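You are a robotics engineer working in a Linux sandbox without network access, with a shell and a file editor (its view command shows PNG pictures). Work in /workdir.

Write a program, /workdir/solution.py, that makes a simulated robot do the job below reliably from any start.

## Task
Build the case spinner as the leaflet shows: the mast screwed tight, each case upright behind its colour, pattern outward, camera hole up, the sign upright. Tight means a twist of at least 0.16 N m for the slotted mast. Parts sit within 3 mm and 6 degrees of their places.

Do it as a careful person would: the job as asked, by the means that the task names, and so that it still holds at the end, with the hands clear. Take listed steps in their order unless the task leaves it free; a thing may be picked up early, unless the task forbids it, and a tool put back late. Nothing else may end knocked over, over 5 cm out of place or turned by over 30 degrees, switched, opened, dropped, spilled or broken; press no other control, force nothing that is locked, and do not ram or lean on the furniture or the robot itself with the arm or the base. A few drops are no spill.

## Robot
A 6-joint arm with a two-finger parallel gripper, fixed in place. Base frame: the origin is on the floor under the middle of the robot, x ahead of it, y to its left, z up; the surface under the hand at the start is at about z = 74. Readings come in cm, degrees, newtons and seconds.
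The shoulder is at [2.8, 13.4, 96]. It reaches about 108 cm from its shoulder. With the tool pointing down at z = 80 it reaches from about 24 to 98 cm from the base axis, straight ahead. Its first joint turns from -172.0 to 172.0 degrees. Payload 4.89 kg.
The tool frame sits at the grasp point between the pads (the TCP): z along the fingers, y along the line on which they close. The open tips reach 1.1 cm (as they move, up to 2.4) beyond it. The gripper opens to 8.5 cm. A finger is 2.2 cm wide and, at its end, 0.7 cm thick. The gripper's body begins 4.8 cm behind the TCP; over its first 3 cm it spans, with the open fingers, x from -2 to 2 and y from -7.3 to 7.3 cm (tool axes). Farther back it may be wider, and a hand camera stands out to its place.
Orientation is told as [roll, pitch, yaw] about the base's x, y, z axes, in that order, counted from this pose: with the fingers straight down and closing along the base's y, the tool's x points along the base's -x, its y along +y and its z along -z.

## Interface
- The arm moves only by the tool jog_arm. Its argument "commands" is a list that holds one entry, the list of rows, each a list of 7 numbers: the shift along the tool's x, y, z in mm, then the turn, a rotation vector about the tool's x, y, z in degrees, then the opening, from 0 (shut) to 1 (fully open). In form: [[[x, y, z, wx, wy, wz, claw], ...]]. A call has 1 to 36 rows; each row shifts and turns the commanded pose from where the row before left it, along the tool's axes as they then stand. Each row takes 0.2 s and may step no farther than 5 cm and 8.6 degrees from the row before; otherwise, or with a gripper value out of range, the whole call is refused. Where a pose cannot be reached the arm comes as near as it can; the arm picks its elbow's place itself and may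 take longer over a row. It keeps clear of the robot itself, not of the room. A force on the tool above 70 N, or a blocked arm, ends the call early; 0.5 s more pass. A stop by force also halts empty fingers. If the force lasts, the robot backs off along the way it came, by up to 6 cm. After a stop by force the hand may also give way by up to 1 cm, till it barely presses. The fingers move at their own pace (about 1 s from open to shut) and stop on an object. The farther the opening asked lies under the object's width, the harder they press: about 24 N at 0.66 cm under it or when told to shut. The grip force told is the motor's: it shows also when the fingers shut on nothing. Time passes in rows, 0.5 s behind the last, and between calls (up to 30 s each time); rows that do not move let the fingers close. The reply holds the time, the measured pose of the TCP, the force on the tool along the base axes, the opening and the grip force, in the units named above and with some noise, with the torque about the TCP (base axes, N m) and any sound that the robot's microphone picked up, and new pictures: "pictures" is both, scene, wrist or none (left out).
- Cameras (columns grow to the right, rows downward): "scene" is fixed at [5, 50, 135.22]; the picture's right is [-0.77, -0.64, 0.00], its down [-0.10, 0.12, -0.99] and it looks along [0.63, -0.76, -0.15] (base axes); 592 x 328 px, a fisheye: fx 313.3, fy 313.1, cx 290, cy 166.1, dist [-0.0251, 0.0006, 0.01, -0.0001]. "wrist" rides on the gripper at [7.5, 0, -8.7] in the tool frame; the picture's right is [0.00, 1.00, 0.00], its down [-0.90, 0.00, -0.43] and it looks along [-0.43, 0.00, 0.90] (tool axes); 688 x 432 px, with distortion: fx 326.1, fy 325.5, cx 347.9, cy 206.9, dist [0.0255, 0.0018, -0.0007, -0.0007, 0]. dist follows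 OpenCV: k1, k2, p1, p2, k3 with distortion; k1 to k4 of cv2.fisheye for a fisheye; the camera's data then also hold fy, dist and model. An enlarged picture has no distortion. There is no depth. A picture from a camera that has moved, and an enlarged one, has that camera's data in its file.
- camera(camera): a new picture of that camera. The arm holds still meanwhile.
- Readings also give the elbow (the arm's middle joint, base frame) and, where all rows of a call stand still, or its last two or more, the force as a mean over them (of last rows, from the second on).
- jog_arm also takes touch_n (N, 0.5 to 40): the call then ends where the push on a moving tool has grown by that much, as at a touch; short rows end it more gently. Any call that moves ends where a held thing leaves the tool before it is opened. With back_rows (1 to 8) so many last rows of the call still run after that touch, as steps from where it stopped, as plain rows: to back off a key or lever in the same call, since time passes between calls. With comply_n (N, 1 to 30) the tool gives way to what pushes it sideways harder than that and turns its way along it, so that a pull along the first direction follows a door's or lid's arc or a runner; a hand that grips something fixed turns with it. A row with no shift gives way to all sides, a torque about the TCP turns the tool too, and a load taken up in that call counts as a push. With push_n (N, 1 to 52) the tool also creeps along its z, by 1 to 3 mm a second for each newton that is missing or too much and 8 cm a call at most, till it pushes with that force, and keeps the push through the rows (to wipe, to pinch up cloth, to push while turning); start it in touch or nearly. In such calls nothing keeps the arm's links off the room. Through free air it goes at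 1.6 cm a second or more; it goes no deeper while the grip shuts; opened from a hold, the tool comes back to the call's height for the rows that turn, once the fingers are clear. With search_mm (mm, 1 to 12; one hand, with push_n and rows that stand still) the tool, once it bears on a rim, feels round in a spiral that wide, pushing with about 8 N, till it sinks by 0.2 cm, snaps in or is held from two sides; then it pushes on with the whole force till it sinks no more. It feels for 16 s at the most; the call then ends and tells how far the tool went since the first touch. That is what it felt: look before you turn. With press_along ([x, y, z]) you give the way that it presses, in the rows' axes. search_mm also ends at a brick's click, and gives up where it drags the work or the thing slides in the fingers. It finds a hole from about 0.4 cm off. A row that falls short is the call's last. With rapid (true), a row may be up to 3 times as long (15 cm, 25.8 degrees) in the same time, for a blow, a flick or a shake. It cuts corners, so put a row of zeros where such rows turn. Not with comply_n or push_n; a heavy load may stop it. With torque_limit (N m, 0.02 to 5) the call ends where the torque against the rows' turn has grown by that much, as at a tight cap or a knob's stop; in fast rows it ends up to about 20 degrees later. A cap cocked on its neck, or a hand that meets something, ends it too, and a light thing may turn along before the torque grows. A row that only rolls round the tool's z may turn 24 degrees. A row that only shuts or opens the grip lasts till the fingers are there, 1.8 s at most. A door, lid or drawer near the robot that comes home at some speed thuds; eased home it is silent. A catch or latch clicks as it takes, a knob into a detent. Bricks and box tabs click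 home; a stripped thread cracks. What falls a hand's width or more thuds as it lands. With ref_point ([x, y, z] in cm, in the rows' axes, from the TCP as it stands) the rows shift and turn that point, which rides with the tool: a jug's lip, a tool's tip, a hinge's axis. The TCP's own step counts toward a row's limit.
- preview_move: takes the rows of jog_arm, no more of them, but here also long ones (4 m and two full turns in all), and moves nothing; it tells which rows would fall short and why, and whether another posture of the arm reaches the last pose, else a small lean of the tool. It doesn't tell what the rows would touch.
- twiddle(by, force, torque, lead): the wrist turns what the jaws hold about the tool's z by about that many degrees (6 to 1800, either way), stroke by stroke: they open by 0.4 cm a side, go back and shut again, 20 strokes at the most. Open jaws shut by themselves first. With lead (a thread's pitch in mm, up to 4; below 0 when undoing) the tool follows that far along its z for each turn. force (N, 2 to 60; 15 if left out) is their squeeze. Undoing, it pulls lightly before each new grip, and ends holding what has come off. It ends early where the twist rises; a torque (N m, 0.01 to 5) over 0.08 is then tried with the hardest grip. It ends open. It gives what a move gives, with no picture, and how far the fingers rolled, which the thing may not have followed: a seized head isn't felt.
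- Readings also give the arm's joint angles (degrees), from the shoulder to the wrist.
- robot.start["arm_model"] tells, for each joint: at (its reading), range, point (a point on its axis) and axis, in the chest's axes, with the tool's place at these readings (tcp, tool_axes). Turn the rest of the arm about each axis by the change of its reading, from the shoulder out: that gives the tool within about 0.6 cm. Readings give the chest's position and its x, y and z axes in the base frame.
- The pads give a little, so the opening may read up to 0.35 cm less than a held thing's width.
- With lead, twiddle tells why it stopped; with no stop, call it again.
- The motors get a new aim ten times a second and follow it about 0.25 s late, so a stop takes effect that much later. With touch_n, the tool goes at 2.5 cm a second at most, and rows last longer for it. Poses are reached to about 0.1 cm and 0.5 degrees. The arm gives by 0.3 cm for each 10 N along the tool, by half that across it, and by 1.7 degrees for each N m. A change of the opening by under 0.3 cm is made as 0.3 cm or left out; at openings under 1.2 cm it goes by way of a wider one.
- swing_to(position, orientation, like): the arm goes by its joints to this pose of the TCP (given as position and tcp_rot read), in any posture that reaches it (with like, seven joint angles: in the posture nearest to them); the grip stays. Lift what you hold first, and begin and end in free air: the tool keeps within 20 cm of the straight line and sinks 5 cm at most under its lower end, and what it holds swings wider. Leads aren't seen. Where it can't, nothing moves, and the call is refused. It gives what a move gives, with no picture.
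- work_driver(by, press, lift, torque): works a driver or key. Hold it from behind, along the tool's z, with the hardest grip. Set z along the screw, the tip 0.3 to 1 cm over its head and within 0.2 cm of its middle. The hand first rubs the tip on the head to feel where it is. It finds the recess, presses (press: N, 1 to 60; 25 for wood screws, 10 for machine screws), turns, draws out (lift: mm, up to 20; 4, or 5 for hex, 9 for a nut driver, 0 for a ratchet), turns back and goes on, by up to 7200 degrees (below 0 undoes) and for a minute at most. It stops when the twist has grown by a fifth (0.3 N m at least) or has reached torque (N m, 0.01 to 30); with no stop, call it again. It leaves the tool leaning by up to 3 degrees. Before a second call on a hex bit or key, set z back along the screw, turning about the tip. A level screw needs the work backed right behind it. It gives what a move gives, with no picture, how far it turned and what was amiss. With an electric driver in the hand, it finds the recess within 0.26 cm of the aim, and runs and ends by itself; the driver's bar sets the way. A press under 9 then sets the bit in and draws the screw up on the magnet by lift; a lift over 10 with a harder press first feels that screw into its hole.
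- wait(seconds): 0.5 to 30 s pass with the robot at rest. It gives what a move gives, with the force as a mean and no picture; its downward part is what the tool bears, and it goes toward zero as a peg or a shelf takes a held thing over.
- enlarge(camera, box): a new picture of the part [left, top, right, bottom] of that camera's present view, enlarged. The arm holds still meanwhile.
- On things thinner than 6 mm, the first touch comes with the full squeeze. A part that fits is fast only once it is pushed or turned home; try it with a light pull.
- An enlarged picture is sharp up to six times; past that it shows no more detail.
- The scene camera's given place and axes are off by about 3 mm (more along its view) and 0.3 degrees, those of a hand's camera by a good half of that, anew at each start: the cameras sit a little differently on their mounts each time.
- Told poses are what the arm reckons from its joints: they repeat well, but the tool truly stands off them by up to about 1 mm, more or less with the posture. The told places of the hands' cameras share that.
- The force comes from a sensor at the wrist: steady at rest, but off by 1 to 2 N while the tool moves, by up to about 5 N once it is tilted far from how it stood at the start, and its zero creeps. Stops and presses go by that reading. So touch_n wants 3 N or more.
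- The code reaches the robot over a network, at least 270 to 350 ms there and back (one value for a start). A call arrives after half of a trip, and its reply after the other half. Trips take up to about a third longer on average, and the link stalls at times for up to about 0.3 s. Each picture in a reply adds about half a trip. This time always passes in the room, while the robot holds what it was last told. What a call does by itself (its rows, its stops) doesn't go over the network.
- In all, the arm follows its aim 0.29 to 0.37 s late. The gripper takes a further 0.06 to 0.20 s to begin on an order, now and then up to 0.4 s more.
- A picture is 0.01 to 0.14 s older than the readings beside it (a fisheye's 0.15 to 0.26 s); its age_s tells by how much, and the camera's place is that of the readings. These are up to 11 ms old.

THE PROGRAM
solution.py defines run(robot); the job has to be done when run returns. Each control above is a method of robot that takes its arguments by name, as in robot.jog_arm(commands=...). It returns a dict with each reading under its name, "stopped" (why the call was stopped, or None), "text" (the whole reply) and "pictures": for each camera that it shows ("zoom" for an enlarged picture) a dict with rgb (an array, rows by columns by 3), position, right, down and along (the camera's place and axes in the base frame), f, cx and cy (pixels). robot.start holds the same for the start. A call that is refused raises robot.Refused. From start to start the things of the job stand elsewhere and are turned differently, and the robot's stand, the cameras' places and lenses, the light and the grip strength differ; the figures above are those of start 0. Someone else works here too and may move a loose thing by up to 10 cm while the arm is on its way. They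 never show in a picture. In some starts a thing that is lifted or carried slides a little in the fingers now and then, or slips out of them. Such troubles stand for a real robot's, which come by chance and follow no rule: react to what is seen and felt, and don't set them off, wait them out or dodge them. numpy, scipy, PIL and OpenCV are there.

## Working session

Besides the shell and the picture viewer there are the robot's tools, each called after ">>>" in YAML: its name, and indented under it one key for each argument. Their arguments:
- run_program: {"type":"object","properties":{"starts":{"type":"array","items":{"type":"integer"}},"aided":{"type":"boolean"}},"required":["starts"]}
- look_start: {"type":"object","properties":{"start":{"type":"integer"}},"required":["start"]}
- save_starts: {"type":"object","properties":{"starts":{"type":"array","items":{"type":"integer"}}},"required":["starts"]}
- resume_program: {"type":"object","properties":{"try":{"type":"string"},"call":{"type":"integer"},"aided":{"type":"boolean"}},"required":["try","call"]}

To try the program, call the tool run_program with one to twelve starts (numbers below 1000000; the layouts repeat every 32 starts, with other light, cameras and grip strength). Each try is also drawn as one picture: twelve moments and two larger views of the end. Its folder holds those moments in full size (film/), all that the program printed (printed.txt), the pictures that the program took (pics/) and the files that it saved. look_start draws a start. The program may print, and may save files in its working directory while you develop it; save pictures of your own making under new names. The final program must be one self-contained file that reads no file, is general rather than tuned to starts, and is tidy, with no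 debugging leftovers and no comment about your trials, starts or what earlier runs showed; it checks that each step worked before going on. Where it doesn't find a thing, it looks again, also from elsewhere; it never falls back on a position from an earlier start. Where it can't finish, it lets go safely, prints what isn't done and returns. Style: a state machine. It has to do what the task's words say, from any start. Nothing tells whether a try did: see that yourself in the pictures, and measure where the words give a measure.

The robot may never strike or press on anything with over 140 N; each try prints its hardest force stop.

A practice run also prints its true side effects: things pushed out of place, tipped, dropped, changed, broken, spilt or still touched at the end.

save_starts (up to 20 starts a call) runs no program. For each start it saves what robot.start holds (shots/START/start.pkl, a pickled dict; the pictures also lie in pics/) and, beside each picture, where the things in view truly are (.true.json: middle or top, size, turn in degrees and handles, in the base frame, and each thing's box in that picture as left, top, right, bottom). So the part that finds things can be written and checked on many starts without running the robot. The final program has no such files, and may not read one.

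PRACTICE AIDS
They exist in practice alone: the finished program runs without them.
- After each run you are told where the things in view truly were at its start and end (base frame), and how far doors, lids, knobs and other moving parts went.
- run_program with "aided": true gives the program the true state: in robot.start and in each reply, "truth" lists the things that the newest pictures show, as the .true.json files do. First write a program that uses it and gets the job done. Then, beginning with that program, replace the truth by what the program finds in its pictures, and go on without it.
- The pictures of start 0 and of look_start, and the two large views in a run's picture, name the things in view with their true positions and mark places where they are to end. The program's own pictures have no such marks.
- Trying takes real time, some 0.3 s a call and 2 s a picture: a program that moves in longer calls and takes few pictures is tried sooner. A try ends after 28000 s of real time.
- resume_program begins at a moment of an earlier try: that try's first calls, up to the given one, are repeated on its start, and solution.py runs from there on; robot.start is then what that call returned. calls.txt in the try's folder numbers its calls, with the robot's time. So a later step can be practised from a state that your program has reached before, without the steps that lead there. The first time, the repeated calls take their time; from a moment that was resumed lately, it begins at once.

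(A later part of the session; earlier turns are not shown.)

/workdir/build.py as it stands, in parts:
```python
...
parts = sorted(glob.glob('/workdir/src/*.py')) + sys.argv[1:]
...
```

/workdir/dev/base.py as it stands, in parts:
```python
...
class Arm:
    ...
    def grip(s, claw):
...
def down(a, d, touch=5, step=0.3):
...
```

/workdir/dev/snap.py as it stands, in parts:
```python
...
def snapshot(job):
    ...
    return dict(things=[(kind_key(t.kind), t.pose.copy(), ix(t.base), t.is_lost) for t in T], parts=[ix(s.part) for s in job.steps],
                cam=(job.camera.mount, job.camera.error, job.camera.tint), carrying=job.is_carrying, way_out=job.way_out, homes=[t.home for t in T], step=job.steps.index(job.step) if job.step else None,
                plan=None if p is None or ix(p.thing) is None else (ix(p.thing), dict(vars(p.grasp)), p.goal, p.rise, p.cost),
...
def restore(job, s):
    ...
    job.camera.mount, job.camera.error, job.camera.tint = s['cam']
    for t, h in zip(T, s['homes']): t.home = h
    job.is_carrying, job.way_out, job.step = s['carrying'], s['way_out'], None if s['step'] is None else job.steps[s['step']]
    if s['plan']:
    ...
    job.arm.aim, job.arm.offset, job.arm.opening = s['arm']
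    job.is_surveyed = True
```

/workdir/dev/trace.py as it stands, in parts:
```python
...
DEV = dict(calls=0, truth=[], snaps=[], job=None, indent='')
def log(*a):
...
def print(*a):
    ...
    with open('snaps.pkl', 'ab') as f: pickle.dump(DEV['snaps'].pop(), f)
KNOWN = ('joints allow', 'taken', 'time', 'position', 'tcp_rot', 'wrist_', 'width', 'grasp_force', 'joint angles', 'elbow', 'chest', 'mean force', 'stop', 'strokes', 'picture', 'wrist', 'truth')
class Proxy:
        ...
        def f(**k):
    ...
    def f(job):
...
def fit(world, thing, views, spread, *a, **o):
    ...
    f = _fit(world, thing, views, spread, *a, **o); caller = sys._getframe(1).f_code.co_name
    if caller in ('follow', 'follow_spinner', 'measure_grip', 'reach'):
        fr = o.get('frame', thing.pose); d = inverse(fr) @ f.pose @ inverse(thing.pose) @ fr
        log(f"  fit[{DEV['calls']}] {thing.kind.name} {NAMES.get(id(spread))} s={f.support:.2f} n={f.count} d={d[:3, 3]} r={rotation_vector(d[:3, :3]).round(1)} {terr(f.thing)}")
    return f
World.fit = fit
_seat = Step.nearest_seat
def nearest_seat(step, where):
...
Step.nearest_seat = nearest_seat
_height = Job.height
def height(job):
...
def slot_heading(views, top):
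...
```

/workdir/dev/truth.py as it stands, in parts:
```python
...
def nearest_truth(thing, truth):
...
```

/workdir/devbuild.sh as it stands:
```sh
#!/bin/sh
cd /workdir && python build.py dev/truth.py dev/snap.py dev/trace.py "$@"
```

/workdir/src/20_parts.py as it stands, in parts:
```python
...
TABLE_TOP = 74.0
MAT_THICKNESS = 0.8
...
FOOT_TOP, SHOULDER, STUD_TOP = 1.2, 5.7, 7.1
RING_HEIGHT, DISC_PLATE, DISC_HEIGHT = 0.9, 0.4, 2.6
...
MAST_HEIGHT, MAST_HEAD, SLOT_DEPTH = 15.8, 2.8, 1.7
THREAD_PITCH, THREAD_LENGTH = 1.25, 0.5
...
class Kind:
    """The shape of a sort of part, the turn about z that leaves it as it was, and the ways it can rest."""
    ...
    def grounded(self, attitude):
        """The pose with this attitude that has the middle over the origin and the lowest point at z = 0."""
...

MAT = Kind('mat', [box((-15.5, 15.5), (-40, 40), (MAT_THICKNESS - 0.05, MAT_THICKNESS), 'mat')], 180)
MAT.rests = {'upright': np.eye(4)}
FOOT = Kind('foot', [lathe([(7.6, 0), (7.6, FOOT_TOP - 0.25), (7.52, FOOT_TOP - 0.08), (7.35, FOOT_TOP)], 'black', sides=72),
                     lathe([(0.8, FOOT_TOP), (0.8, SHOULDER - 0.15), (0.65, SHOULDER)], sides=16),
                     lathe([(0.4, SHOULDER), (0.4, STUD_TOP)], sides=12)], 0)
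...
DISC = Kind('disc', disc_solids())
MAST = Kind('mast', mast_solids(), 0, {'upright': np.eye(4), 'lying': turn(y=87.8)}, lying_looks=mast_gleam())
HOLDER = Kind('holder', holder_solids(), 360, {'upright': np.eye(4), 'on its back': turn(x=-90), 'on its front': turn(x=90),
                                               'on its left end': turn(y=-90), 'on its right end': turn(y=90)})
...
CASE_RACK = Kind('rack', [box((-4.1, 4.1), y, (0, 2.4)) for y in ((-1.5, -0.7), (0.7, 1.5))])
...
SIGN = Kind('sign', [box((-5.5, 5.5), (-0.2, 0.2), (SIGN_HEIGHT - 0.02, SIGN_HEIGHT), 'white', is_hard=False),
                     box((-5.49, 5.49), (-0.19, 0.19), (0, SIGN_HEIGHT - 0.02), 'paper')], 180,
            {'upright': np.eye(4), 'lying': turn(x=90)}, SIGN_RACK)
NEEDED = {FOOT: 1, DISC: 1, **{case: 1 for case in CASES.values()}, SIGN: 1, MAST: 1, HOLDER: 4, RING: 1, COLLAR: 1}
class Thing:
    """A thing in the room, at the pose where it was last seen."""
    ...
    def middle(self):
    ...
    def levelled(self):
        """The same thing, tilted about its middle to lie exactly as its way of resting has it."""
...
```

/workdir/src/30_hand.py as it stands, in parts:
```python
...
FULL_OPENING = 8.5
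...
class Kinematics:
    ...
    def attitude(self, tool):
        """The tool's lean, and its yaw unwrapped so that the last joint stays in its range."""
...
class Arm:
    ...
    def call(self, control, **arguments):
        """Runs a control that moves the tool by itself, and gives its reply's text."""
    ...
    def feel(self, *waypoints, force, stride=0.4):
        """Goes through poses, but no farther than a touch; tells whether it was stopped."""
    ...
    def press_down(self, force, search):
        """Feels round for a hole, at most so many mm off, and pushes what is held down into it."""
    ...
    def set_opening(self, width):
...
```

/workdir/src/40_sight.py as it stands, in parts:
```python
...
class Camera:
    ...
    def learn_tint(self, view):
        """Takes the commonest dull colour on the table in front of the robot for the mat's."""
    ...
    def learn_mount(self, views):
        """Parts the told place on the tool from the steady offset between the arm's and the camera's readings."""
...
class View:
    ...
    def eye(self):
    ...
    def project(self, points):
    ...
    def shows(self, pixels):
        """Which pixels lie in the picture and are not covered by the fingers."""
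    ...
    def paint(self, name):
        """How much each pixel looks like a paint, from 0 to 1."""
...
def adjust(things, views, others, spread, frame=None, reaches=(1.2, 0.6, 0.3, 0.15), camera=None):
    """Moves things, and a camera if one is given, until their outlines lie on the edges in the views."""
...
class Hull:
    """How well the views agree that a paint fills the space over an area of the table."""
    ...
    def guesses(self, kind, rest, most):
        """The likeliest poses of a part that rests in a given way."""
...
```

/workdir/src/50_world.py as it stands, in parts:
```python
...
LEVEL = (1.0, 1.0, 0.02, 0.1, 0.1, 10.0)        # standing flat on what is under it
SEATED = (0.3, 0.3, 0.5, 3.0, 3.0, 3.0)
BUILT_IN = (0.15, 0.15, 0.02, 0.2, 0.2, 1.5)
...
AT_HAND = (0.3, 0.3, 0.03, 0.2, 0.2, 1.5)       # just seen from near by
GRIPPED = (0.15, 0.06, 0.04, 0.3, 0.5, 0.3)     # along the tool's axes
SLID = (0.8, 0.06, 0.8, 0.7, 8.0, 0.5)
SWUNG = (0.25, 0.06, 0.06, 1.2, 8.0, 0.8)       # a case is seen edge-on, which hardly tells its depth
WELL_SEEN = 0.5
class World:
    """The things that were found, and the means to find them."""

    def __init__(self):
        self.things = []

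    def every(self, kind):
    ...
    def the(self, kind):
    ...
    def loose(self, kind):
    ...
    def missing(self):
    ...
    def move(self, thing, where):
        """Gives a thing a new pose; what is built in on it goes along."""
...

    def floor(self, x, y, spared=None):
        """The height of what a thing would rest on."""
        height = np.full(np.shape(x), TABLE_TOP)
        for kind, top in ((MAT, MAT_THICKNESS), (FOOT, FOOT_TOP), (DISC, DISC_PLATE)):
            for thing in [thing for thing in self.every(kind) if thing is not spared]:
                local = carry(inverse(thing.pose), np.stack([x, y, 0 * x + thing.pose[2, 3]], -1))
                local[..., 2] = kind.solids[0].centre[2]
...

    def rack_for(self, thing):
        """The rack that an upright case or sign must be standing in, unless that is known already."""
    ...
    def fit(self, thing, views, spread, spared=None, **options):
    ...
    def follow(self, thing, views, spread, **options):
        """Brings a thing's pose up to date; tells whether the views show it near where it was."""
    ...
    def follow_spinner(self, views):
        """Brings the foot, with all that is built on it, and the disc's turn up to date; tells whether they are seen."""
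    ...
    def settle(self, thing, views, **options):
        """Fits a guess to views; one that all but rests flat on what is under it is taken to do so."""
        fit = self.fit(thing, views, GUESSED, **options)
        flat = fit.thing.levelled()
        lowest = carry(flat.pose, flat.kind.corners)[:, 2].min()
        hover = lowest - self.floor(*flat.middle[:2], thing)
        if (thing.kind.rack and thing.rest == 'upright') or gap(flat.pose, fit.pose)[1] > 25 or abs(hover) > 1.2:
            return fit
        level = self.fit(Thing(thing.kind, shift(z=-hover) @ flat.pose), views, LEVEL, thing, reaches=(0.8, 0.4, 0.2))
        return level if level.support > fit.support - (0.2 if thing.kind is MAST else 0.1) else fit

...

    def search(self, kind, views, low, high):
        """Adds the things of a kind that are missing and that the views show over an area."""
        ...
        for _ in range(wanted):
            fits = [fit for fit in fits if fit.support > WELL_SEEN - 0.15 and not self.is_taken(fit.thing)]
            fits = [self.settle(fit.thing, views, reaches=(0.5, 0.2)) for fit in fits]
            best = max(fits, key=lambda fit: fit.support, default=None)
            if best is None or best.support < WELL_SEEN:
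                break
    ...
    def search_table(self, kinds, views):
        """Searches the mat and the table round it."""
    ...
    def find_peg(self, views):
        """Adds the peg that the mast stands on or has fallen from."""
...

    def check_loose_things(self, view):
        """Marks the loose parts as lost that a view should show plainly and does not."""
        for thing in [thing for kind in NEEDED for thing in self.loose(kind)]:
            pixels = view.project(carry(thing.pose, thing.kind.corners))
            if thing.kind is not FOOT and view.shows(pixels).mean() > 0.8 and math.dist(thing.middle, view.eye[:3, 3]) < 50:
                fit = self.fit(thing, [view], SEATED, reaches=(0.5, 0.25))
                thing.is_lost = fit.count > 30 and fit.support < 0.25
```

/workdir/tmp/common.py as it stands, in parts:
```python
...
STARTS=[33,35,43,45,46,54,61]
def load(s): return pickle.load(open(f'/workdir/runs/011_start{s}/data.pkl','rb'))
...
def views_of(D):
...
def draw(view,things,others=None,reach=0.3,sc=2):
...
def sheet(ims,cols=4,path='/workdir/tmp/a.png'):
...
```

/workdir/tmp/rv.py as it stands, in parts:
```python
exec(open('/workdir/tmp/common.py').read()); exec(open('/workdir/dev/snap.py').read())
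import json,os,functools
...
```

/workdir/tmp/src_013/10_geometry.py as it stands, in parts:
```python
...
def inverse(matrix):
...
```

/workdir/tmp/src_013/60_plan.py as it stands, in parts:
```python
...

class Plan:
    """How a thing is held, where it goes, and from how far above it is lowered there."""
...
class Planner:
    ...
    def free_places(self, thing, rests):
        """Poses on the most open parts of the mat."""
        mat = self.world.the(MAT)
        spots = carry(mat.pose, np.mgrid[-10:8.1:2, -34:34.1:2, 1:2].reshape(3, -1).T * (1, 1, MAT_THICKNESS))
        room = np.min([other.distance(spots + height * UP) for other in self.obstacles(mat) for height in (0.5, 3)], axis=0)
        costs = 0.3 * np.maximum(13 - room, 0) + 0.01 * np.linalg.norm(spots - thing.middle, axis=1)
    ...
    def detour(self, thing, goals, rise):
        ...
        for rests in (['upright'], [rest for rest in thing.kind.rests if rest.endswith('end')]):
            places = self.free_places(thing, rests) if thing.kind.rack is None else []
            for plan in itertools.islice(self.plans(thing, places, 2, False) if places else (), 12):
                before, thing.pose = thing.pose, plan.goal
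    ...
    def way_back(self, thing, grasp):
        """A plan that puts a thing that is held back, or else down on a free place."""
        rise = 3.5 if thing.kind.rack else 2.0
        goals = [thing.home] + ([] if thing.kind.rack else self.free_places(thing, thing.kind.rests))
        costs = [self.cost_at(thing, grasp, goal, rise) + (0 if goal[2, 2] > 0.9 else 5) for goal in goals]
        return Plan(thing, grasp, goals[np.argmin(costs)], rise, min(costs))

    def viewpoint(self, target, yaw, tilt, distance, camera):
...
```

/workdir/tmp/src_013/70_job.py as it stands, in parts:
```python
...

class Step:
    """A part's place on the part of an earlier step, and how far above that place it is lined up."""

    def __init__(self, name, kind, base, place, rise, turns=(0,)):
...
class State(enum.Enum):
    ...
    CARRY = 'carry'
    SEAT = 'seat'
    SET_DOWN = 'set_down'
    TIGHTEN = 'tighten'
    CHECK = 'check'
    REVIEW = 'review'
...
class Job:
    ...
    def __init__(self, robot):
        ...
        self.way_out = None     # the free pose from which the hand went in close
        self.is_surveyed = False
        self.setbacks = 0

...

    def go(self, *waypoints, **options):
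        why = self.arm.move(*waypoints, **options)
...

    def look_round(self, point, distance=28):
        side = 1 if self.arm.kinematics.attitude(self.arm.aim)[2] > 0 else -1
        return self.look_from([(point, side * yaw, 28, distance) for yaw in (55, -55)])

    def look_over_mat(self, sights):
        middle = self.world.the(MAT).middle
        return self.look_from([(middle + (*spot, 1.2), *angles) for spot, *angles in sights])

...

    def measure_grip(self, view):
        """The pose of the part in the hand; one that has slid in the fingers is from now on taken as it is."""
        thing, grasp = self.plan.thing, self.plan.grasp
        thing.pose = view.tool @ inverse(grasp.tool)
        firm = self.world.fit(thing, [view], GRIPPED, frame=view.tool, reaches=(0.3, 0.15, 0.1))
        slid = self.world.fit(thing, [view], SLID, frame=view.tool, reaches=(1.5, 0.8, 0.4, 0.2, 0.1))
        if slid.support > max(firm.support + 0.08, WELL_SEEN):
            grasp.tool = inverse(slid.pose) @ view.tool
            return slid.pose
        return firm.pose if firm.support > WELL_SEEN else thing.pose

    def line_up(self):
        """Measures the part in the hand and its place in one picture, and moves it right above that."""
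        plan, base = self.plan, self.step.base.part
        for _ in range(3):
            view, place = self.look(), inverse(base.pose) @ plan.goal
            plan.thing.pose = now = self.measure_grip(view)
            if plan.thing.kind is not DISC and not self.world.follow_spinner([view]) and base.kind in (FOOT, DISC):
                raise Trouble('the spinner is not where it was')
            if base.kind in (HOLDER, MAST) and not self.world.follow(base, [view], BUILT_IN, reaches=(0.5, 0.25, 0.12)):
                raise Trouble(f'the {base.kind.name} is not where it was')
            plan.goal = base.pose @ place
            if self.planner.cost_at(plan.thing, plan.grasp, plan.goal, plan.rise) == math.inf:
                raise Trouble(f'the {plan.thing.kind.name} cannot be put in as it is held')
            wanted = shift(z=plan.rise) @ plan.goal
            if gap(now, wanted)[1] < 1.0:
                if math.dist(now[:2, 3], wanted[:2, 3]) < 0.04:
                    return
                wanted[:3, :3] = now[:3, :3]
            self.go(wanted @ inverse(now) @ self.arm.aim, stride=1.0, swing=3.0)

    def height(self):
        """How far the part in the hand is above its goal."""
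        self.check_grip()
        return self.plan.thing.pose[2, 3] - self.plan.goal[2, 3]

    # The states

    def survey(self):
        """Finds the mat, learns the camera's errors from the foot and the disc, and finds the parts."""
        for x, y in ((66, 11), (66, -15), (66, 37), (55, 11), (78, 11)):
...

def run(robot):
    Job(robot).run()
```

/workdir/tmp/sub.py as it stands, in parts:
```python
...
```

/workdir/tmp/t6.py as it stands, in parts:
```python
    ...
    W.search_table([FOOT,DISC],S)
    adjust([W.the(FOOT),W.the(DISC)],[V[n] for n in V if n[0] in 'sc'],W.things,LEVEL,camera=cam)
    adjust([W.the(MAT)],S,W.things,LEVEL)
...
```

```bash
cd /workdir && cat > tmp/ed.py <<'E'
exec(open('/workdir/tmp/sub.py').read())
P='src/50_world.py'
sub(P,'''    def floor(self, x, y, spared=None):
        """The height of what a thing would rest on."""
        height = np.full(np.shape(x), TABLE_TOP)
        for kind, top in ((MAT, MAT_THICKNESS), (FOOT, FOOT_TOP), (DISC, DISC_PLATE)):
            for thing in [thing for thing in self.every(kind) if thing is not spared]:
''','''    def floor(self, x, y, below=math.inf):
        """The height of what a thing would rest on, of the flat things that begin below some height."""
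        height = np.full(np.shape(x), TABLE_TOP)
        for kind, top in ((MAT, MAT_THICKNESS), (FOOT, FOOT_TOP), (DISC, DISC_PLATE)):
            for thing in [thing for thing in self.every(kind) if thing.pose[2, 3] < below]:
''')
sub(P,'''    def rack_for(self, thing):''','''    def grounded(self, thing, spared):
        """The same thing as it would lie flat on what is under it."""
        flat = thing.levelled()
        lowest = carry(flat.pose, flat.kind.corners)[:, 2].min()
        under = World([other for other in self.things if other is not spared])
        return Thing(thing.kind, shift(z=under.floor(*flat.middle[:2], lowest + 0.6) - lowest) @ flat.pose)

    def rack_for(self, thing):''')
sub(P,'''    def __init__(self):
        self.things = []
''','''    def __init__(self, things=()):
        self.things = list(things)
''')
sub(P,'''        flat = fit.thing.levelled()
        lowest = carry(flat.pose, flat.kind.corners)[:, 2].min()
        hover = lowest - self.floor(*flat.middle[:2], thing)
        if (thing.kind.rack and thing.rest == 'upright') or gap(flat.pose, fit.pose)[1] > 25 or abs(hover) > 1.2:
            return fit
        level = self.fit(Thing(thing.kind, shift(z=-hover) @ flat.pose), views, LEVEL, thing, reaches=(0.8, 0.4, 0.2))
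''','''        flat = self.grounded(fit.thing, thing)
        if ((thing.kind.rack and thing.rest == 'upright') or gap(flat.pose, fit.pose)[1] > 25
                or math.dist(flat.middle, fit.thing.middle) > 1.2):
            return fit
        level = self.fit(flat, views, LEVEL, thing, reaches=(0.8, 0.4, 0.2))
''')
E
python tmp/ed.py; sed -i 's/    adjust(\[W.the(FOOT),W.the(DISC)\]/    for k in (MAT,FOOT,DISC): W.the(k).pose=W.grounded(W.the(k),W.the(k)).pose\n&/' tmp/t6.py; (OMP_NUM_THREADS=1 python tmp/t6.py 33 35 43 45 > tmp/o1.txt &  OMP_NUM_THREADS=1 python tmp/t6.py 46 54 61 > tmp/o2.txt; wait); cat tmp/o1.txt tmp/o2.txt
```

```text
33 missing [] 18.0 err [ 0.13  0.35 -1.  ] [-0.37  0.09  0.04]
   foot d=0.84 dy=90 upright tilt=0/0 s=0.90 | disc d=0.88 dy=0 upright tilt=0/0 s=0.00 | blue 0 0.82/0.86 | pink -0 0.86/0.83 | oran 1 0.86/0.84 | gree -1 0.85/0.87 | sign d=0.66 dy=180 upright tilt=0/0 s=0.91 | mast d=0.88 dy=90 upright tilt=0/0 s=0.83 | holder d=0.77 dy=0 on its front tilt=95/90 s=0.81 | holder d=0.87 dy=-0 upright tilt=0/0 s=0.73 | holder d=0.87 dy=-1 upright tilt=0/0 s=0.62 | holder d=0.88 dy=-0 upright tilt=0/0 s=0.61 | ring d=0.91 dy=30 upright tilt=0/0 s=0.76 | collar d=0.92 dy=-9 upright tilt=0/0 s=0.85
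35 missing ['mast'] 20.8 err [-0.01  0.75 -0.87] [ 0.15  0.1  -0.25]
   mat d=0.90 dy=90 upright tilt=0/0 s=0.52 | foot d=1.70 dy=90 upright tilt=0/0 s=0.67 | disc d=1.76 dy=1 upright tilt=0/0 s=0.56 | blue 1 0.53/0.67 | pink -1 0.52/0.51 | oran 2 0.59/0.58 | gree -0 0.49/0.54 | sign d=1.21 dy=-180 upright tilt=2/0 s=0.87 | holder d=1.02 dy=0 upright tilt=2/0 s=0.74 | holder d=3.30 dy=0 on its front tilt=66/0 s=0.65 | holder d=1.66 dy=179 upright tilt=16/0 s=0.67 | holder d=1.40 dy=-179 upright tilt=16/0 s=0.62 | ring d=1.78 dy=-75 upright tilt=0/0 s=0.57 | collar d=1.79 dy=-58 upright tilt=0/0 s=0.62
46 missing [] 17.6 err [-0.05  0.39 -0.88] [-0.28  0.37  0.03]
   foot d=0.95 dy=90 upright tilt=0/0 s=0.88 | disc d=1.01 dy=0 upright tilt=0/0 s=0.83 | blue 0 0.79/0.84 | pink -0 0.83/0.83 | oran 1 0.84/0.85 | gree -1 0.80/0.84 | sign d=0.72 dy=180 upright tilt=0/0 s=0.90 | mast d=0.99 dy=90 upright tilt=0/0 s=0.80 | holder d=0.91 dy=-0 on its front tilt=89/90 s=0.88 | holder d=0.99 dy=0 upright tilt=0/0 s=0.73 | holder d=0.99 dy=-1 upright tilt=0/0 s=0.69 | holder d=0.99 dy=1 upright tilt=0/0 s=0.67 | ring d=1.04 dy=-131 upright tilt=0/0 s=0.79 | collar d=1.04 dy=90 upright tilt=0/0 s=0.84
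54 missing ['holder'] 21.6 err [ 0.08  0.52 -0.98] [-0.09 -0.18 -0.26]
   mat d=0.44 dy=90 upright tilt=0/0 s=0.53 | foot d=1.15 dy=90 upright tilt=0/0 s=0.75 | disc d=1.29 dy=-0 upright tilt=0/0 s=0.27 | blue -0 0.75/0.73 | pink -0 0.82/0.80 | oran 0 0.80/0.78 | gree -1 0.79/0.84 | sign d=0.72 dy=180 upright tilt=1/0 s=0.88 | mast d=1.21 dy=90 upright tilt=0/0 s=0.75 | holder d=0.49 dy=-0 upright tilt=1/0 s=0.78 | holder d=0.89 dy=-0 upright tilt=1/0 s=0.69 | holder d=0.56 dy=-0 upright tilt=1/0 s=0.57 | ring d=1.25 dy=-60 upright tilt=0/0 s=0.67 | collar d=1.25 dy=90 upright tilt=0/0 s=0.71
peg []
61 missing [] 19.0 err [ 0.02  0.39 -0.96] [-0.25  0.1   0.01]
   foot d=0.79 dy=90 upright tilt=0/0 s=0.86 | disc d=0.85 dy=-0 upright tilt=0/0 s=0.78 | blue -1 0.81/0.82 | pink 0 0.80/0.79 | oran 0 0.79/0.77 | gree -1 0.82/0.84 | sign d=0.64 dy=180 upright tilt=1/0 s=0.87 | mast d=0.86 dy=-179 lying tilt=88/88 s=0.56 | holder d=0.79 dy=0 on its back tilt=92/90 s=0.87 | holder d=0.83 dy=1 upright tilt=0/0 s=0.80 | holder d=0.82 dy=0 upright tilt=0/0 s=0.69 | holder d=0.88 dy=-1 upright tilt=1/0 s=0.68 | ring d=0.89 dy=-175 upright tilt=0/0 s=0.73 | collar d=0.89 dy=-180 upright tilt=0/0 s=0.88Traceback (most recent call last):
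  File "/workdir/tmp/t6.py", line 6, in <module>
    W.search_table([FOOT,DISC],S)
    ~~~~~~~~~~~~~~^^^^^^^^^^^^^^^
  File "src", line 1012, in search_table
  File "src", line 890, in the
Trouble: the mat is not in sight
```

```bash
cd /workdir && cat > tmp/ed.py <<'E'
exec(open('/workdir/tmp/sub.py').read())
P='src/20_parts.py'
sub(P,'''MAT = Kind('mat', [box((-15.5, 15.5), (-40, 40), (MAT_THICKNESS - 0.05, MAT_THICKNESS), 'mat')], 180)
MAT.rests = {'upright': np.eye(4)}
''','''MAT = Kind('mat', [box((-15.5, 15.5), (-40, 40), (MAT_THICKNESS - 0.05, MAT_THICKNESS), 'mat'),
                   box((-12, 12), (-36, 36), (0, 0.1))], 180)
''')
E
python tmp/ed.py;  (OMP_NUM_THREADS=1 python tmp/t6.py 33 35 43 45 > tmp/o1.txt &  OMP_NUM_THREADS=1 python tmp/t6.py 46 54 61 > tmp/o2.txt; wait); cat tmp/o1.txt tmp/o2.txt | cut -c1-400
```

```text
33 missing [] 18.0 err [ 0.13 -0.03 -0.28] [-0.28  0.09  0.06]
   blue -0 0.90/0.89 | pink -0 0.91/0.86 | oran 0 0.89/0.86 | gree 0 0.89/0.88 | holder d=0.19 dy=0 on its front tilt=90/90 s=0.94
peg [array([  3.49, -13.99,  -0.04])]
35 missing [] 17.7 err [-0.   -0.19  0.6 ] [ 0.1   0.1  -0.06]
   blue -0 0.90/0.90 | pink -0 0.90/0.87 | oran 0 0.90/0.86 | gree 0 0.88/0.87 | mast d=0.11 dy=-93 lying tilt=88/88 s=0.59
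46 missing [] 17.4 err [-0.04 -0.13 -0.05] [-0.27  0.35  0.03]
   blue -0 0.89/0.89 | pink -0 0.90/0.87 | oran 0 0.90/0.85 | gree 0 0.87/0.86 | holder d=0.06 dy=-1 on its front tilt=90/90 s=0.94
54 missing [] 16.9 err [-0.06 -0.03 -0.05] [-0.07  0.04  0.  ]
   blue -1 0.89/0.90 | pink -0 0.89/0.87 | oran -0 0.89/0.85 | gree 0 0.87/0.88
peg []
61 missing [] 18.2 err [ 0.01 -0.07 -0.23] [-0.28  0.12  0.04]
   blue -1 0.88/0.86 | pink 0 0.84/0.82 | oran -1 0.80/0.74 | gree 0 0.83/0.83 | mast d=0.10 dy=-179 lying tilt=88/88 s=0.64 | holder d=0.08 dy=0 on its back tilt=90/90 s=0.93Traceback (most recent call last):
  File "/workdir/tmp/t6.py", line 6, in <module>
    W.search_table([FOOT,DISC],S)
    ~~~~~~~~~~~~~~^^^^^^^^^^^^^^^
  File "src", line 1012, in search_table
  File "src", line 890, in the
Trouble: the mat is not in sight
```

```bash
cd /workdir && OMP_NUM_THREADS=1 python - <<'E'
exec(open('/workdir/tmp/common.py').read())
ims=[]
for st in STARTS:
    D=load(st); cam,V=views_of(D); W=World(); v=V['over']
    h=Hull([v],(45,-50),(100,70),W.floor,[])
    G=h.guesses(MAT,'upright',6); F=[W.fit(Thing(MAT,g),[v],GUESSED,reaches=(1.5,.8,.4,.2)) for g in G]; S=[W.settle(Thing(MAT,g),[v],reaches=(1.5,.8,.4,.2)) for g in G]
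    t=[t['centre'] for t in D['truth'] if 'mat' in t['name']]
    print(st,t,[(g[:2,3].round(0).tolist(),round(heading(g[:3,0])),round(f.support,2),round(s.support,2)) for g,f,s in zip(G,F,S)][:3])
    if st==43: ims=[draw(v,[S[0].thing],sc=1),np.repeat((v.paint('mat')*255).astype(np.uint8)[::-1,::-1,None],3,2)]
sheet(ims,2)
E
```

```text
33 [[69.5, 11.5, 75.6]] [([69.0, 11.0], 178, np.float64(0.74), np.float64(0.74)), ([69.0, 11.0], 2, np.float64(0.74), np.float64(0.74)), ([69.0, 2.0], 178, np.float64(0.48), np.float64(0.48))]
35 [[64.5, 11.5, 75.6]] [([64.0, 12.0], 178, np.float64(0.61), np.float64(0.61)), ([64.0, 12.0], 0, np.float64(0.61), np.float64(0.61)), ([64.0, 18.0], 0, np.float64(0.29), np.float64(0.34))]
43 [[59.5, 6.5, 75.6]] [([61.0, 6.0], 4, np.float64(0.43), np.float64(0.38)), ([62.0, 6.0], 176, np.float64(0.4), np.float64(0.4)), ([64.0, 6.0], 0, np.float64(0.19), np.float64(0.19))]
45 [[64.5, 16.5, 75.6]] [([64.0, 16.0], 178, np.float64(0.57), np.float64(0.57)), ([64.0, 16.0], 2, np.float64(0.56), np.float64(0.56)), ([64.0, 10.0], 2, np.float64(0.24), np.float64(0.23))]
46 [[64.5, 11.5, 75.6]] [([64.0, 11.0], 178, np.float64(0.6), np.float64(0.6)), ([64.0, 11.0], 2, np.float64(0.6), np.float64(0.6)), ([64.0, 4.0], 178, np.float64(0.24), np.float64(0.25))]
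54 [[64.5, 21.5, 75.6]] [([64.0, 22.0], 178, np.float64(0.63), np.float64(0.63)), ([64.0, 21.0], 2, np.float64(0.64), np.float64(0.64)), ([64.0, 16.0], 178, np.float64(0.24), np.float64(0.23))]
61 [[64.5, 6.5, 75.6]] [([64.0, 6.0], 178, np.float64(0.62), np.float64(0.62)), ([64.0, 6.0], 2, np.float64(0.62), np.float64(0.62)), ([64.0, 12.0], 2, np.float64(0.24), np.float64(0.23))]
```

View /workdir/tmp/a.png

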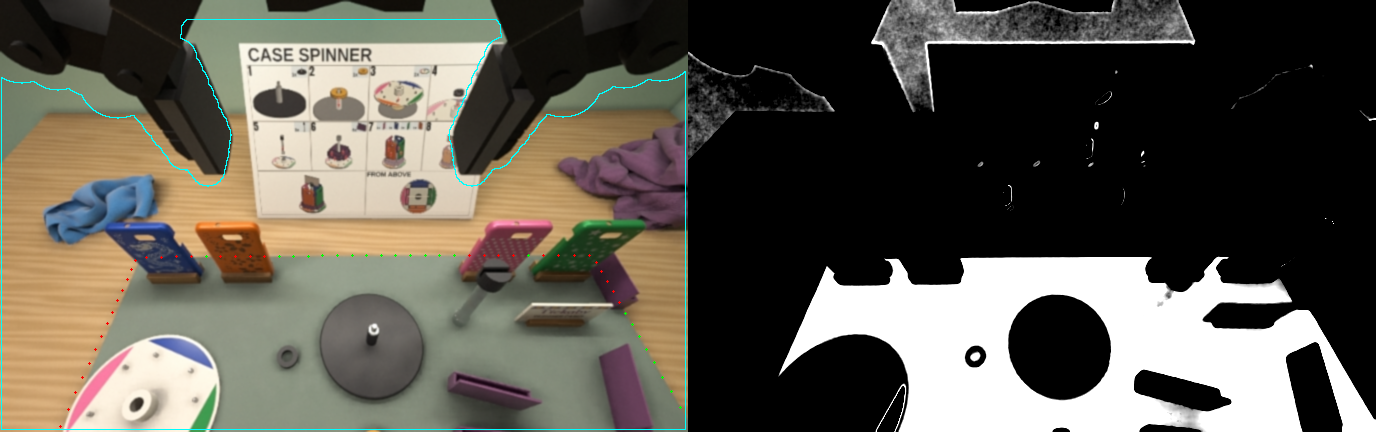

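```bash
cd /workdir && cat > tmp/ed.py <<'E'
exec(open('/workdir/tmp/sub.py').read())
P='src/50_world.py'
sub(P,"    def search(self, kind, views, low, high):","    def search(self, kind, views, low, high, least=WELL_SEEN):")
sub(P,"fit.support > WELL_SEEN - 0.15 and not","fit.support > least - 0.15 and not")
sub(P,"if best is None or best.support < WELL_SEEN:","if best is None or best.support < least:")
sub(P,'''    def check_loose_things(self, view):
        """Marks the loose parts as lost that a view should show plainly and does not."""
        for thing in [thing for kind in NEEDED for thing in self.loose(kind)]:
            pixels = view.project(carry(thing.pose, thing.kind.corners))
            if thing.kind is not FOOT and view.shows(pixels).mean() > 0.8 and math.dist(thing.middle, view.eye[:3, 3]) < 50:
                fit = self.fit(thing, [view], SEATED, reaches=(0.5, 0.25))
                thing.is_lost = fit.count > 30 and fit.support < 0.25
''','''    def is_gone(self, thing, views):
        """Tells whether views should show a thing plainly and do not."""
        views = [view for view in views if math.dist(thing.middle, view.eye[:3, 3]) < 50
                 and view.shows(view.project(carry(thing.pose, thing.kind.corners))).mean() > 0.8]
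        fit = self.fit(thing, views, SEATED, reaches=(0.5, 0.25))
        return fit.count > 30 and fit.support < 0.25

    def check_loose_things(self, views):
        for thing in [thing for kind in NEEDED if kind is not FOOT for thing in self.loose(kind)]:
            thing.is_lost = self.is_gone(thing, views)
''')
P='src/60_plan.py'
sub(P,'''        """Poses on the most open parts of the mat."""
        mat = self.world.the(MAT)
''','''        """Poses on the most open parts of the mat or, for a case or the sign, in the empty racks."""
        if thing.kind.rack:
            others = [other for other in self.obstacles(thing) if other.kind in NEEDED]
            racks = [rack.pose for rack in self.world.every(thing.kind.rack)
                     if all(other.distance(carry(rack.pose, 2 * UP)) > 1.5 for other in others)]
            return [rack @ turn(z=yaw) @ thing.kind.rests['upright'] for rack in racks for yaw in (0, 180)]
        mat = self.world.the(MAT)
''')
sub(P,"for other in self.obstacles(mat) for height","for other in self.obstacles(thing) if other is not mat for height")
sub(P,'''            places = self.free_places(thing, rests) if thing.kind.rack is None else []
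            for plan in itertools.islice(self.plans(thing, places, 2, False) if places else (), 12):''','''            places = self.free_places(thing, rests) if rests else []
            for plan in itertools.islice(self.plans(thing, places, set_down_rise(thing), False) if places else (), 12):''')
sub(P,'''        """A plan that puts a thing that is held back, or else down on a free place."""
        rise = 3.5 if thing.kind.rack else 2.0
        goals = [thing.home] + ([] if thing.kind.rack else self.free_places(thing, thing.kind.rests))
        costs = [self.cost_at(thing, grasp, goal, rise) + (0 if goal[2, 2] > 0.9 else 5) for goal in goals]
        return Plan(thing, grasp, goals[np.argmin(costs)], rise, min(costs))
''','''        """A plan that sets a thing that is held down on a free place."""
        rise = set_down_rise(thing)
        plans = [Plan(thing, grasp, goal, rise, self.cost_at(thing, grasp, goal, rise) + (0 if goal[2, 2] > 0.9 else 5))
                 for goal in self.free_places(thing, thing.kind.rests)]
        if all(plan.cost == math.inf for plan in plans):
            raise Trouble(f'there is no place to set the {thing.kind.name} down')
        return min(plans, key=lambda plan: plan.cost)
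''')
sub(P,'''class Plan:''','''def set_down_rise(thing):
    return 3.5 if thing.kind.rack else 2.0


class Plan:''')

P='src/70_job.py'
s=open(P).read()
a,b=s.index('    def measure_grip'),s.index('def run(robot)')
s=s[:a]+'''    def measure_grip(self, view):
        """Finds the part in the hand; one that has slid in the fingers is from now on held as it is."""
        plan, thing = self.plan, self.plan.thing
        guesses = [Thing(thing.kind, view.tool @ turn(y=swing) @ inverse(plan.grasp.tool)) for swing in (0, -10, 10)]
        firm = self.world.fit(guesses[0], [view], GRIPPED, thing, frame=view.tool, reaches=(0.3, 0.15, 0.1))
        slid = max((self.world.fit(guess, [view], SWUNG if thing.kind.rack is CASE_RACK else SLID, thing, frame=view.tool,
                                   reaches=(1.5, 0.8, 0.4, 0.2, 0.1)) for guess in guesses), key=lambda fit: fit.all_round)
        thing.pose = firm.pose
        if slid.all_round > max(firm.all_round + 0.1, WELL_SEEN):
            thing.pose, plan.grasp.tool = slid.pose, inverse(slid.pose) @ view.tool
            if self.step and self.planner.cost_at(thing, plan.grasp, plan.goal, plan.rise) == math.inf:
                raise Trouble(f'the {thing.kind.name} cannot be put in as it is held')

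    def follow_goal(self, view):
        """Brings the place of the step at hand up to date."""
        base = self.step.base.part
        place = inverse(base.pose) @ self.plan.goal
        if self.step.kind is not DISC and not self.world.follow_spinner([view]):
            raise Trouble('the spinner is not where it was')
        if base.kind is MAST:
            self.world.follow(base, [view], BUILT_IN, reaches=(0.5, 0.25, 0.12))
        self.plan.goal = base.pose @ place

    def line_up(self, nudge):
        """Measures the part in the hand and its place in one picture, and moves it right above that."""
        for _ in range(3):
            view = self.look()
            self.measure_grip(view)
            if self.step:
                self.follow_goal(view)
            now, wanted = self.plan.thing.pose, shift(z=self.plan.rise) @ self.plan.goal @ nudge
            distance, angle = gap(now, wanted)
            if angle < 0.7:
                wanted[:3, :3] = now[:3, :3]
            self.go(wanted @ inverse(now) @ self.arm.aim, stride=1.0, swing=3.0)
            if distance < 0.3 and angle < 1.5:
                return

    def height(self):
        """How far the part in the hand is above its goal."""
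        self.check_grip()
        return self.plan.thing.pose[2, 3] - self.plan.goal[2, 3]

    def way_down(self):
        """Waypoints from the lined-up pose to just under the goal; a case passes the holder's tall wall at a distance."""
        top, aside = self.arm.aim, -0.3 * self.plan.goal[:3, 1]
        ways = [aside, aside - 2.0 * UP, -2.8 * UP] if self.step and self.step.base.kind is HOLDER else []
        return [shift(*way) @ top for way in ways + [-(self.plan.rise + 0.6) * UP]]

    def sits(self, step, thing, views):
        """Tells whether views show a part in a step's place."""
        seat = step.nearest_seat(thing.pose)
        fit = self.world.fit(Thing(thing.kind, seat), views, SEATED, thing, frame=seat, reaches=(0.8, 0.4, 0.2, 0.12))
        x, y, z = (inverse(seat) @ fit.pose)[:3, 3]
        return fit.support >= WELL_SEEN and math.hypot(x, y) < 0.25 and z < 0.3 and gap(seat, fit.pose)[1] < 5.5

    def reopen(self, step):
        """Makes a step due again, and those that build on it."""
        print(f'No longer in its place: {step.name}')
        step.part.base, step.part.is_lost, step.part = None, True, None
        for later in self.steps:
            if later.base is step and later.part:
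                self.reopen(later)

    # The states

    def survey(self):
        """Finds the mat, learns the camera's errors from the foot and the disc, and finds the parts."""
        world = self.world
        for x, y in ((62, 11), (66, -15), (66, 37), (52, 11), (78, 11)):
            if not world.every(MAT):
                views = self.look_from([(np.array([x, y, TABLE_TOP]), 0, 24, 55)])
                self.camera.learn_tint(views[0])
                world.search(MAT, views, (45, -50), (100, 70), least=0.3)
        wide, near = self.look_over_mat(SURVEY_VIEWS), self.look_over_mat(FOOT_VIEWS)
        self.camera.learn_mount(wide + near)
        world.search_table([FOOT, DISC], wide)
        for thing in map(world.the, (MAT, FOOT, DISC)):
            thing.pose = world.grounded(thing, thing).pose
        adjust([world.the(FOOT), world.the(DISC)], wide + near, world.things, LEVEL, camera=self.camera)
        world.follow(world.the(MAT), wide, LEVEL)
        world.search_table(world.missing(), wide)
        world.find_peg(wide + near)
        self.steps[0].part = world.the(FOOT)
        return State.CHOOSE

    def choose(self):
        """Plans the easiest of the steps that are due, or else a move that makes one of them possible."""
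        if not self.due():
            return State.REVIEW
        pairs = [(step, thing) for step in self.due() for thing in self.world.loose(step.kind)]
        if not pairs or any(thing.is_lost for thing in self.world.things):
            return State.SEARCH
        options = [(plan, step) for step, thing in pairs
                   for plan in itertools.islice(self.planner.plans(thing, step.seats(), step.rise), 1)]
        if options:
            self.plan, self.step = min(options, key=lambda option: option[0].cost)
            return State.REACH
        for step, thing in pairs:
            self.plan, self.step = self.planner.detour(thing, step.seats(), step.rise), None
            if self.plan:
                return State.REACH
        raise Trouble(f'there is no way to put {self.due()[0].name}')

    def search(self):
        """Looks for lost parts round where they were, and then all over the table."""
        world = self.world
        for thing in [thing for thing in world.things if thing.is_lost]:
            spot = np.array([*thing.middle[:2], TABLE_TOP + 2])
            views = self.look_from([(spot, yaw, tilt, 40) for yaw, tilt in ((-80, 20), (0, 30), (80, 20))])
            world.search(thing.kind, views, spot[:2] - 18, spot[:2] + 18)
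        if world.missing():
            world.search_table(world.missing(), self.look_over_mat(SURVEY_VIEWS))
        world.things = [thing for thing in world.things if not thing.is_lost]
        if world.missing():
            raise Trouble(f'the {world.missing()[0].name} cannot be found')
        return State.CHOOSE

    def reach(self):
        """Brings the hand over the part, and makes sure that it lies as it was planned."""
        thing, grasp = self.plan.thing, self.plan.grasp
        planned = thing.pose
        hover = planned @ grasp.tool @ shift(z=-APPROACH)
        yaw = self.arm.kinematics.attitude(hover)[2]
        views = self.look_from([(thing.middle, yaw - math.copysign(70, yaw), 28, 28)])
        if self.planner.clearances([hover], FULL_OPENING, self.planner.obstacles()).min() < 1.5:
            self.arm.set_opening(grasp.opening)
        self.travel(hover)
        views.append(self.look())
        fit = self.world.settle(thing, views)
        if fit.support < WELL_SEEN or self.world.fit(fit.thing, views[-1:], SEATED, thing, reaches=(0.2,)).support < 0.3:
            thing.is_lost = True
            raise Trouble(f'the {thing.kind.name} is not where it was')
        thing.pose = fit.pose
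        if np.linalg.norm(carry(planned, thing.kind.corners) - carry(thing.pose, thing.kind.corners), axis=1).max() > 0.7:
            return State.CHOOSE
        return State.TAKE

    def take(self):
        """Puts the fingers round the part, looks whether it is still there, shuts them and lifts it."""
        thing, grasp = self.plan.thing, self.plan.grasp
        tool = thing.pose @ grasp.tool
        self.way_out = tool @ shift(z=-APPROACH)
        self.arm.set_opening(grasp.opening)
        self.go(self.way_out, tool @ shift(z=-7), stride=2.0)
        if self.arm.feel(tool, force=6):
            raise Trouble(f'the fingers met something on their way to the {thing.kind.name}')
        view = self.look()
        if not self.world.follow(thing, [view], AT_HAND, reaches=(0.5, 0.25, 0.12)):
            thing.is_lost = True
            raise Trouble(f'the {thing.kind.name} is not between the fingers')
        self.arm.set_opening(0.0)
        if self.arm.width < 0.5 * grasp.width or abs(self.arm.width - grasp.width) > 0.45:
            raise Trouble(f'the fingers did not shut on the {thing.kind.name}')
        off = inverse(view.tool) @ thing.pose @ grasp.tool
        grasp.tool = grasp.tool @ shift(-off[0, 3], 0, -off[2, 3])
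        self.is_carrying, self.way_out = True, None
        self.go(shift(z=4.5) @ self.arm.aim, stride=0.8)
        return State.CARRY

    def carry(self):
        self.travel(shift(z=self.plan.rise) @ self.plan.goal @ self.plan.grasp.tool)
        return State.LOWER

    def lower(self):
        """Lowers the part till it bears on something; where that is not yet its place, it feels round or tries again."""
        thing, kind = self.plan.thing, self.plan.thing.kind
        is_case, is_on_post = kind.rack is CASE_RACK, self.step is not None and self.step.base.kind is FOOT
        home = 0.9 if is_case or kind is MAST else 0.45
        for attempt, nudge in enumerate(CASE_NUDGES if is_case else SIGN_NUDGES if kind is SIGN else [np.eye(4)] * 4):
            self.line_up(nudge)
            self.way_out = self.arm.aim
            self.arm.feel(*self.way_down(), force=4 if kind.rack else 6, stride=0.2)
            if self.height() > home and not is_case and (is_on_post or (self.step and attempt > 0)):
                self.arm.press_down(12, 3)
            if self.height() < home:
                return State.TIGHTEN if is_on_post and kind is MAST else State.RELEASE
            self.go(self.way_out, stride=1.0)
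        raise Trouble(f'the {thing.kind.name} does not go into its place')

    def tighten(self):
        """Turns the mast down its thread until the twist has risen to what is asked."""
        self.is_carrying, self.way_out = False, None
        self.plan.thing.pose = self.plan.goal
        for _ in range(4):
            self.arm.call('twiddle', by=1800, force=20, torque=TWIST, lead=THREAD_PITCH)
            self.arm.opening, why = self.arm.width, self.arm.reading['stopped']
            if why:
                break
        if 'rose to the torque' not in str(why):
            self.let_go()
            raise Trouble(f'the mast did not get tight: {why}')
        return State.RELEASE

    def release(self):
        self.plan.thing.pose = self.plan.goal
        self.let_go()
        return State.CHECK if self.step else State.CHOOSE

    def check(self):
        """Looks from two sides, and if need be from more, whether the part sits in its place."""
        thing, step, foot = self.plan.thing, self.step, self.world.the(FOOT)
        stand, point = foot.pose, carry(thing.pose, (0, 0, 1.5 * thing.kind.half[2]))
        thing.base = step.base.part
        for yaws in ((55, -55), (100, 0, -100)):
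            views = self.look_round(point, yaws)
            self.world.follow_spinner(views)
            if self.sits(step, thing, views):
                break
        else:
            thing.base, thing.is_lost = None, True
            raise Trouble(f'{step.name} is not as it should be')
        if thing.kind is MAST:
            thing.pose = thing.pose @ turn(z=slot_heading(views, thing.pose @ shift(z=MAST_HEIGHT)))
        if gap(stand, foot.pose)[0] < 0.25:
            self.world.move(foot, stand)    # as it was measured from right above, which is truer
        step.part = thing
        print(f'Done: {step.name}')
        self.world.check_loose_things(views)
        return State.CHOOSE

    def review(self):
        """Looks whether what was built still holds; a step whose part is gone from its place becomes due again."""
        doubted = [step for step in self.steps[1:] if step.part]
        for yaws in ((70, -70), (110, 0, -110)):
            views = self.look_round(self.world.the(FOOT).middle + 6 * UP, yaws, 36)
            if not self.world.follow_spinner(views):
                raise Trouble('the spinner cannot be made out')
            doubted = [step for step in doubted if self.world.is_gone(step.part, views)]
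            if not doubted:
                break
        for step in doubted:
            if step.part:
                self.reopen(step)
        if self.due():
            return State.CHOOSE
        print('The case spinner is built.')
        return State.END

    def recover(self):
        """Backs the hand away; a part that it still holds is set down."""
        if self.steps[0].part is None:
            return State.SURVEY
        way_out, self.way_out = self.way_out, None
        if not self.is_carrying and self.arm.opening == 0:
            self.arm.set_opening(self.plan.grasp.opening)
        if way_out is not None:
            self.go(way_out, stride=1.0)
        if self.is_carrying:
            self.plan, self.step = self.planner.way_back(self.plan.thing, self.plan.grasp), None
            return State.CARRY
        return State.CHOOSE

    def give_up(self):
        """Says what is not done, stands what the hand holds on whatever is under it, and lifts the hand clear."""
        print('Not done:', ', '.join(step.name for step in self.steps if step.part is None))
        if self.is_carrying:
            self.arm.feel(shift(z=TABLE_TOP + 2 - self.arm.aim[2, 3]) @ self.arm.aim, force=4)
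        if self.plan:
            self.let_go()
        return State.END


'''+s[b:]
open(P,'w').write(s)
sub(P,'''    SEAT = 'seat'
    SET_DOWN = 'set_down'
    TIGHTEN = 'tighten'
''','''    LOWER = 'lower'
    TIGHTEN = 'tighten'
    RELEASE = 'release'
''')
sub(P,"        self.is_surveyed = False\n","")
sub(P,'''    def look_round(self, point, distance=28):
        side = 1 if self.arm.kinematics.attitude(self.arm.aim)[2] > 0 else -1
        return self.look_from([(point, side * yaw, 28, distance) for yaw in (55, -55)])''','''    def look_round(self, point, yaws, distance=28):
        side = 1 if self.arm.kinematics.attitude(self.arm.aim)[2] > 0 else -1
        return self.look_from([(point, side * yaw, 28, distance) for yaw in yaws])''')
sub(P,"(*spot, 1.2)","(*spot, 1.6)")
sub(P,'''    def go(self, *waypoints''','''    def due(self):
        """The open steps of the first stage that is not finished."""
        return next(filter(None, ([step for step in stage if step.part is None] for stage in self.stages)), [])

    def go(self, *waypoints''')
sub(P,'''

class Step:''','''# Where a part is tried next if it does not go in:
CASE_NUDGES = [shift(x, y) for x, y in ((0, 0), (0, 0.15), (0, -0.15), (0.4, 0), (-0.4, 0), (0, 0.3), (0, -0.3))]
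SIGN_NUDGES = [turn(z=angle) for angle in (0, 0, 1.5, -1.5, 3, -3)]


class Step:''')
P='dev/snap.py'
sub(P," homes=[t.home for t in T],","")
sub(P,"    for t, h in zip(T, s['homes']): t.home = h\n","")
sub(P,"    job.is_surveyed = True\n","")
P='dev/trace.py'
sub(P,"if caller in ('follow', 'follow_spinner', 'measure_grip', 'reach'):","if caller in ('follow', 'follow_spinner', 'reach', 'sits') or (caller == 'is_gone' and f.count > 30 and f.support < 0.45):")
sub(P,'''s={f.support:.2f} n={f.count}''','''{'SITS ' * (caller == 'sits')}{'GONE? ' * (caller == 'is_gone')}s={f.support:.2f} n={f.count}''')
sub(P,'''    return f
World.fit = fit''','''    if 'frame' in o and caller != 'sits': DEV.setdefault('grips', []).append(f)
    return f
World.fit = fit
_grip = Job.measure_grip
def measure_grip(job, view):
    DEV['grips'] = []; p = job.plan; nominal = Thing(p.thing.kind, view.tool @ inverse(p.grasp.tool)); before = p.grasp.tool
    try: _grip(job, view)
    finally:
        firm, slid = DEV['grips'][0], max(DEV['grips'][1:], key=lambda f: f.all_round)
        rel = lambda f: (lambda d: f"{f.all_round:.2f} d={d[:3, 3]} r={rotation_vector(d[:3, :3]).round(1)}")(inverse(view.tool) @ f.pose @ inverse(nominal.pose) @ view.tool)
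        t = nearest_truth(nominal, DEV['truth'])
        tr = '' if not t else f"true {(t['centre'] - nominal.middle) @ view.tool[:3, :3]} tilt {t['tilt']}"
        log(f"  grip[{DEV['calls']}] w={job.arm.width} firm {rel(firm)} | {'SLID' if p.grasp.tool is not before else 'slid'} {rel(slid)} | {tr}")
Job.measure_grip = measure_grip''')
s=open(P).read(); a,b=s.index('_seat = Step'),s.index('_height = Job'); open(P,'w').write(s[:a]+s[b:])
sub(P,"KNOWN = ('joints allow',","KNOWN = ('joints allow', \"joints allow\", 'fingers',") if False else None
E
python tmp/ed.py && grep -n "KNOWN" dev/trace.py | head -1 && sed -i 's/    W.search(MAT,\[V\[.over.\]\],(45,-50),(100,70))/    W.search(MAT,[V["over"]],(45,-50),(100,70),least=0.3)/' tmp/t6.py && ./devbuild.sh && OMP_NUM_THREADS=1 python tmp/t6.py 43 45
```

```text
12:KNOWN = ('joints allow', 'taken', 'time', 'position', 'tcp_rot', 'wrist_', 'width', 'grasp_force', 'joint angles', 'elbow', 'chest', 'mean force', 'stop', 'strokes', 'picture', 'wrist', 'truth')
43 missing [] 17.4 err [ 0.15 -0.04 -0.24] [ 0.07 -0.03 -0.13]
   blue -1 0.87/0.88 | pink -0 0.91/0.87 | oran 0 0.85/0.83 | gree 0 0.87/0.87
45 missing [] 17.9 err [-0.07 -0.08 -0.07] [-0.3   0.03  0.15]
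   blue -0 0.90/0.90 | pink -0 0.91/0.88 | oran -0 0.86/0.83 | gree 0 0.86/0.88
```

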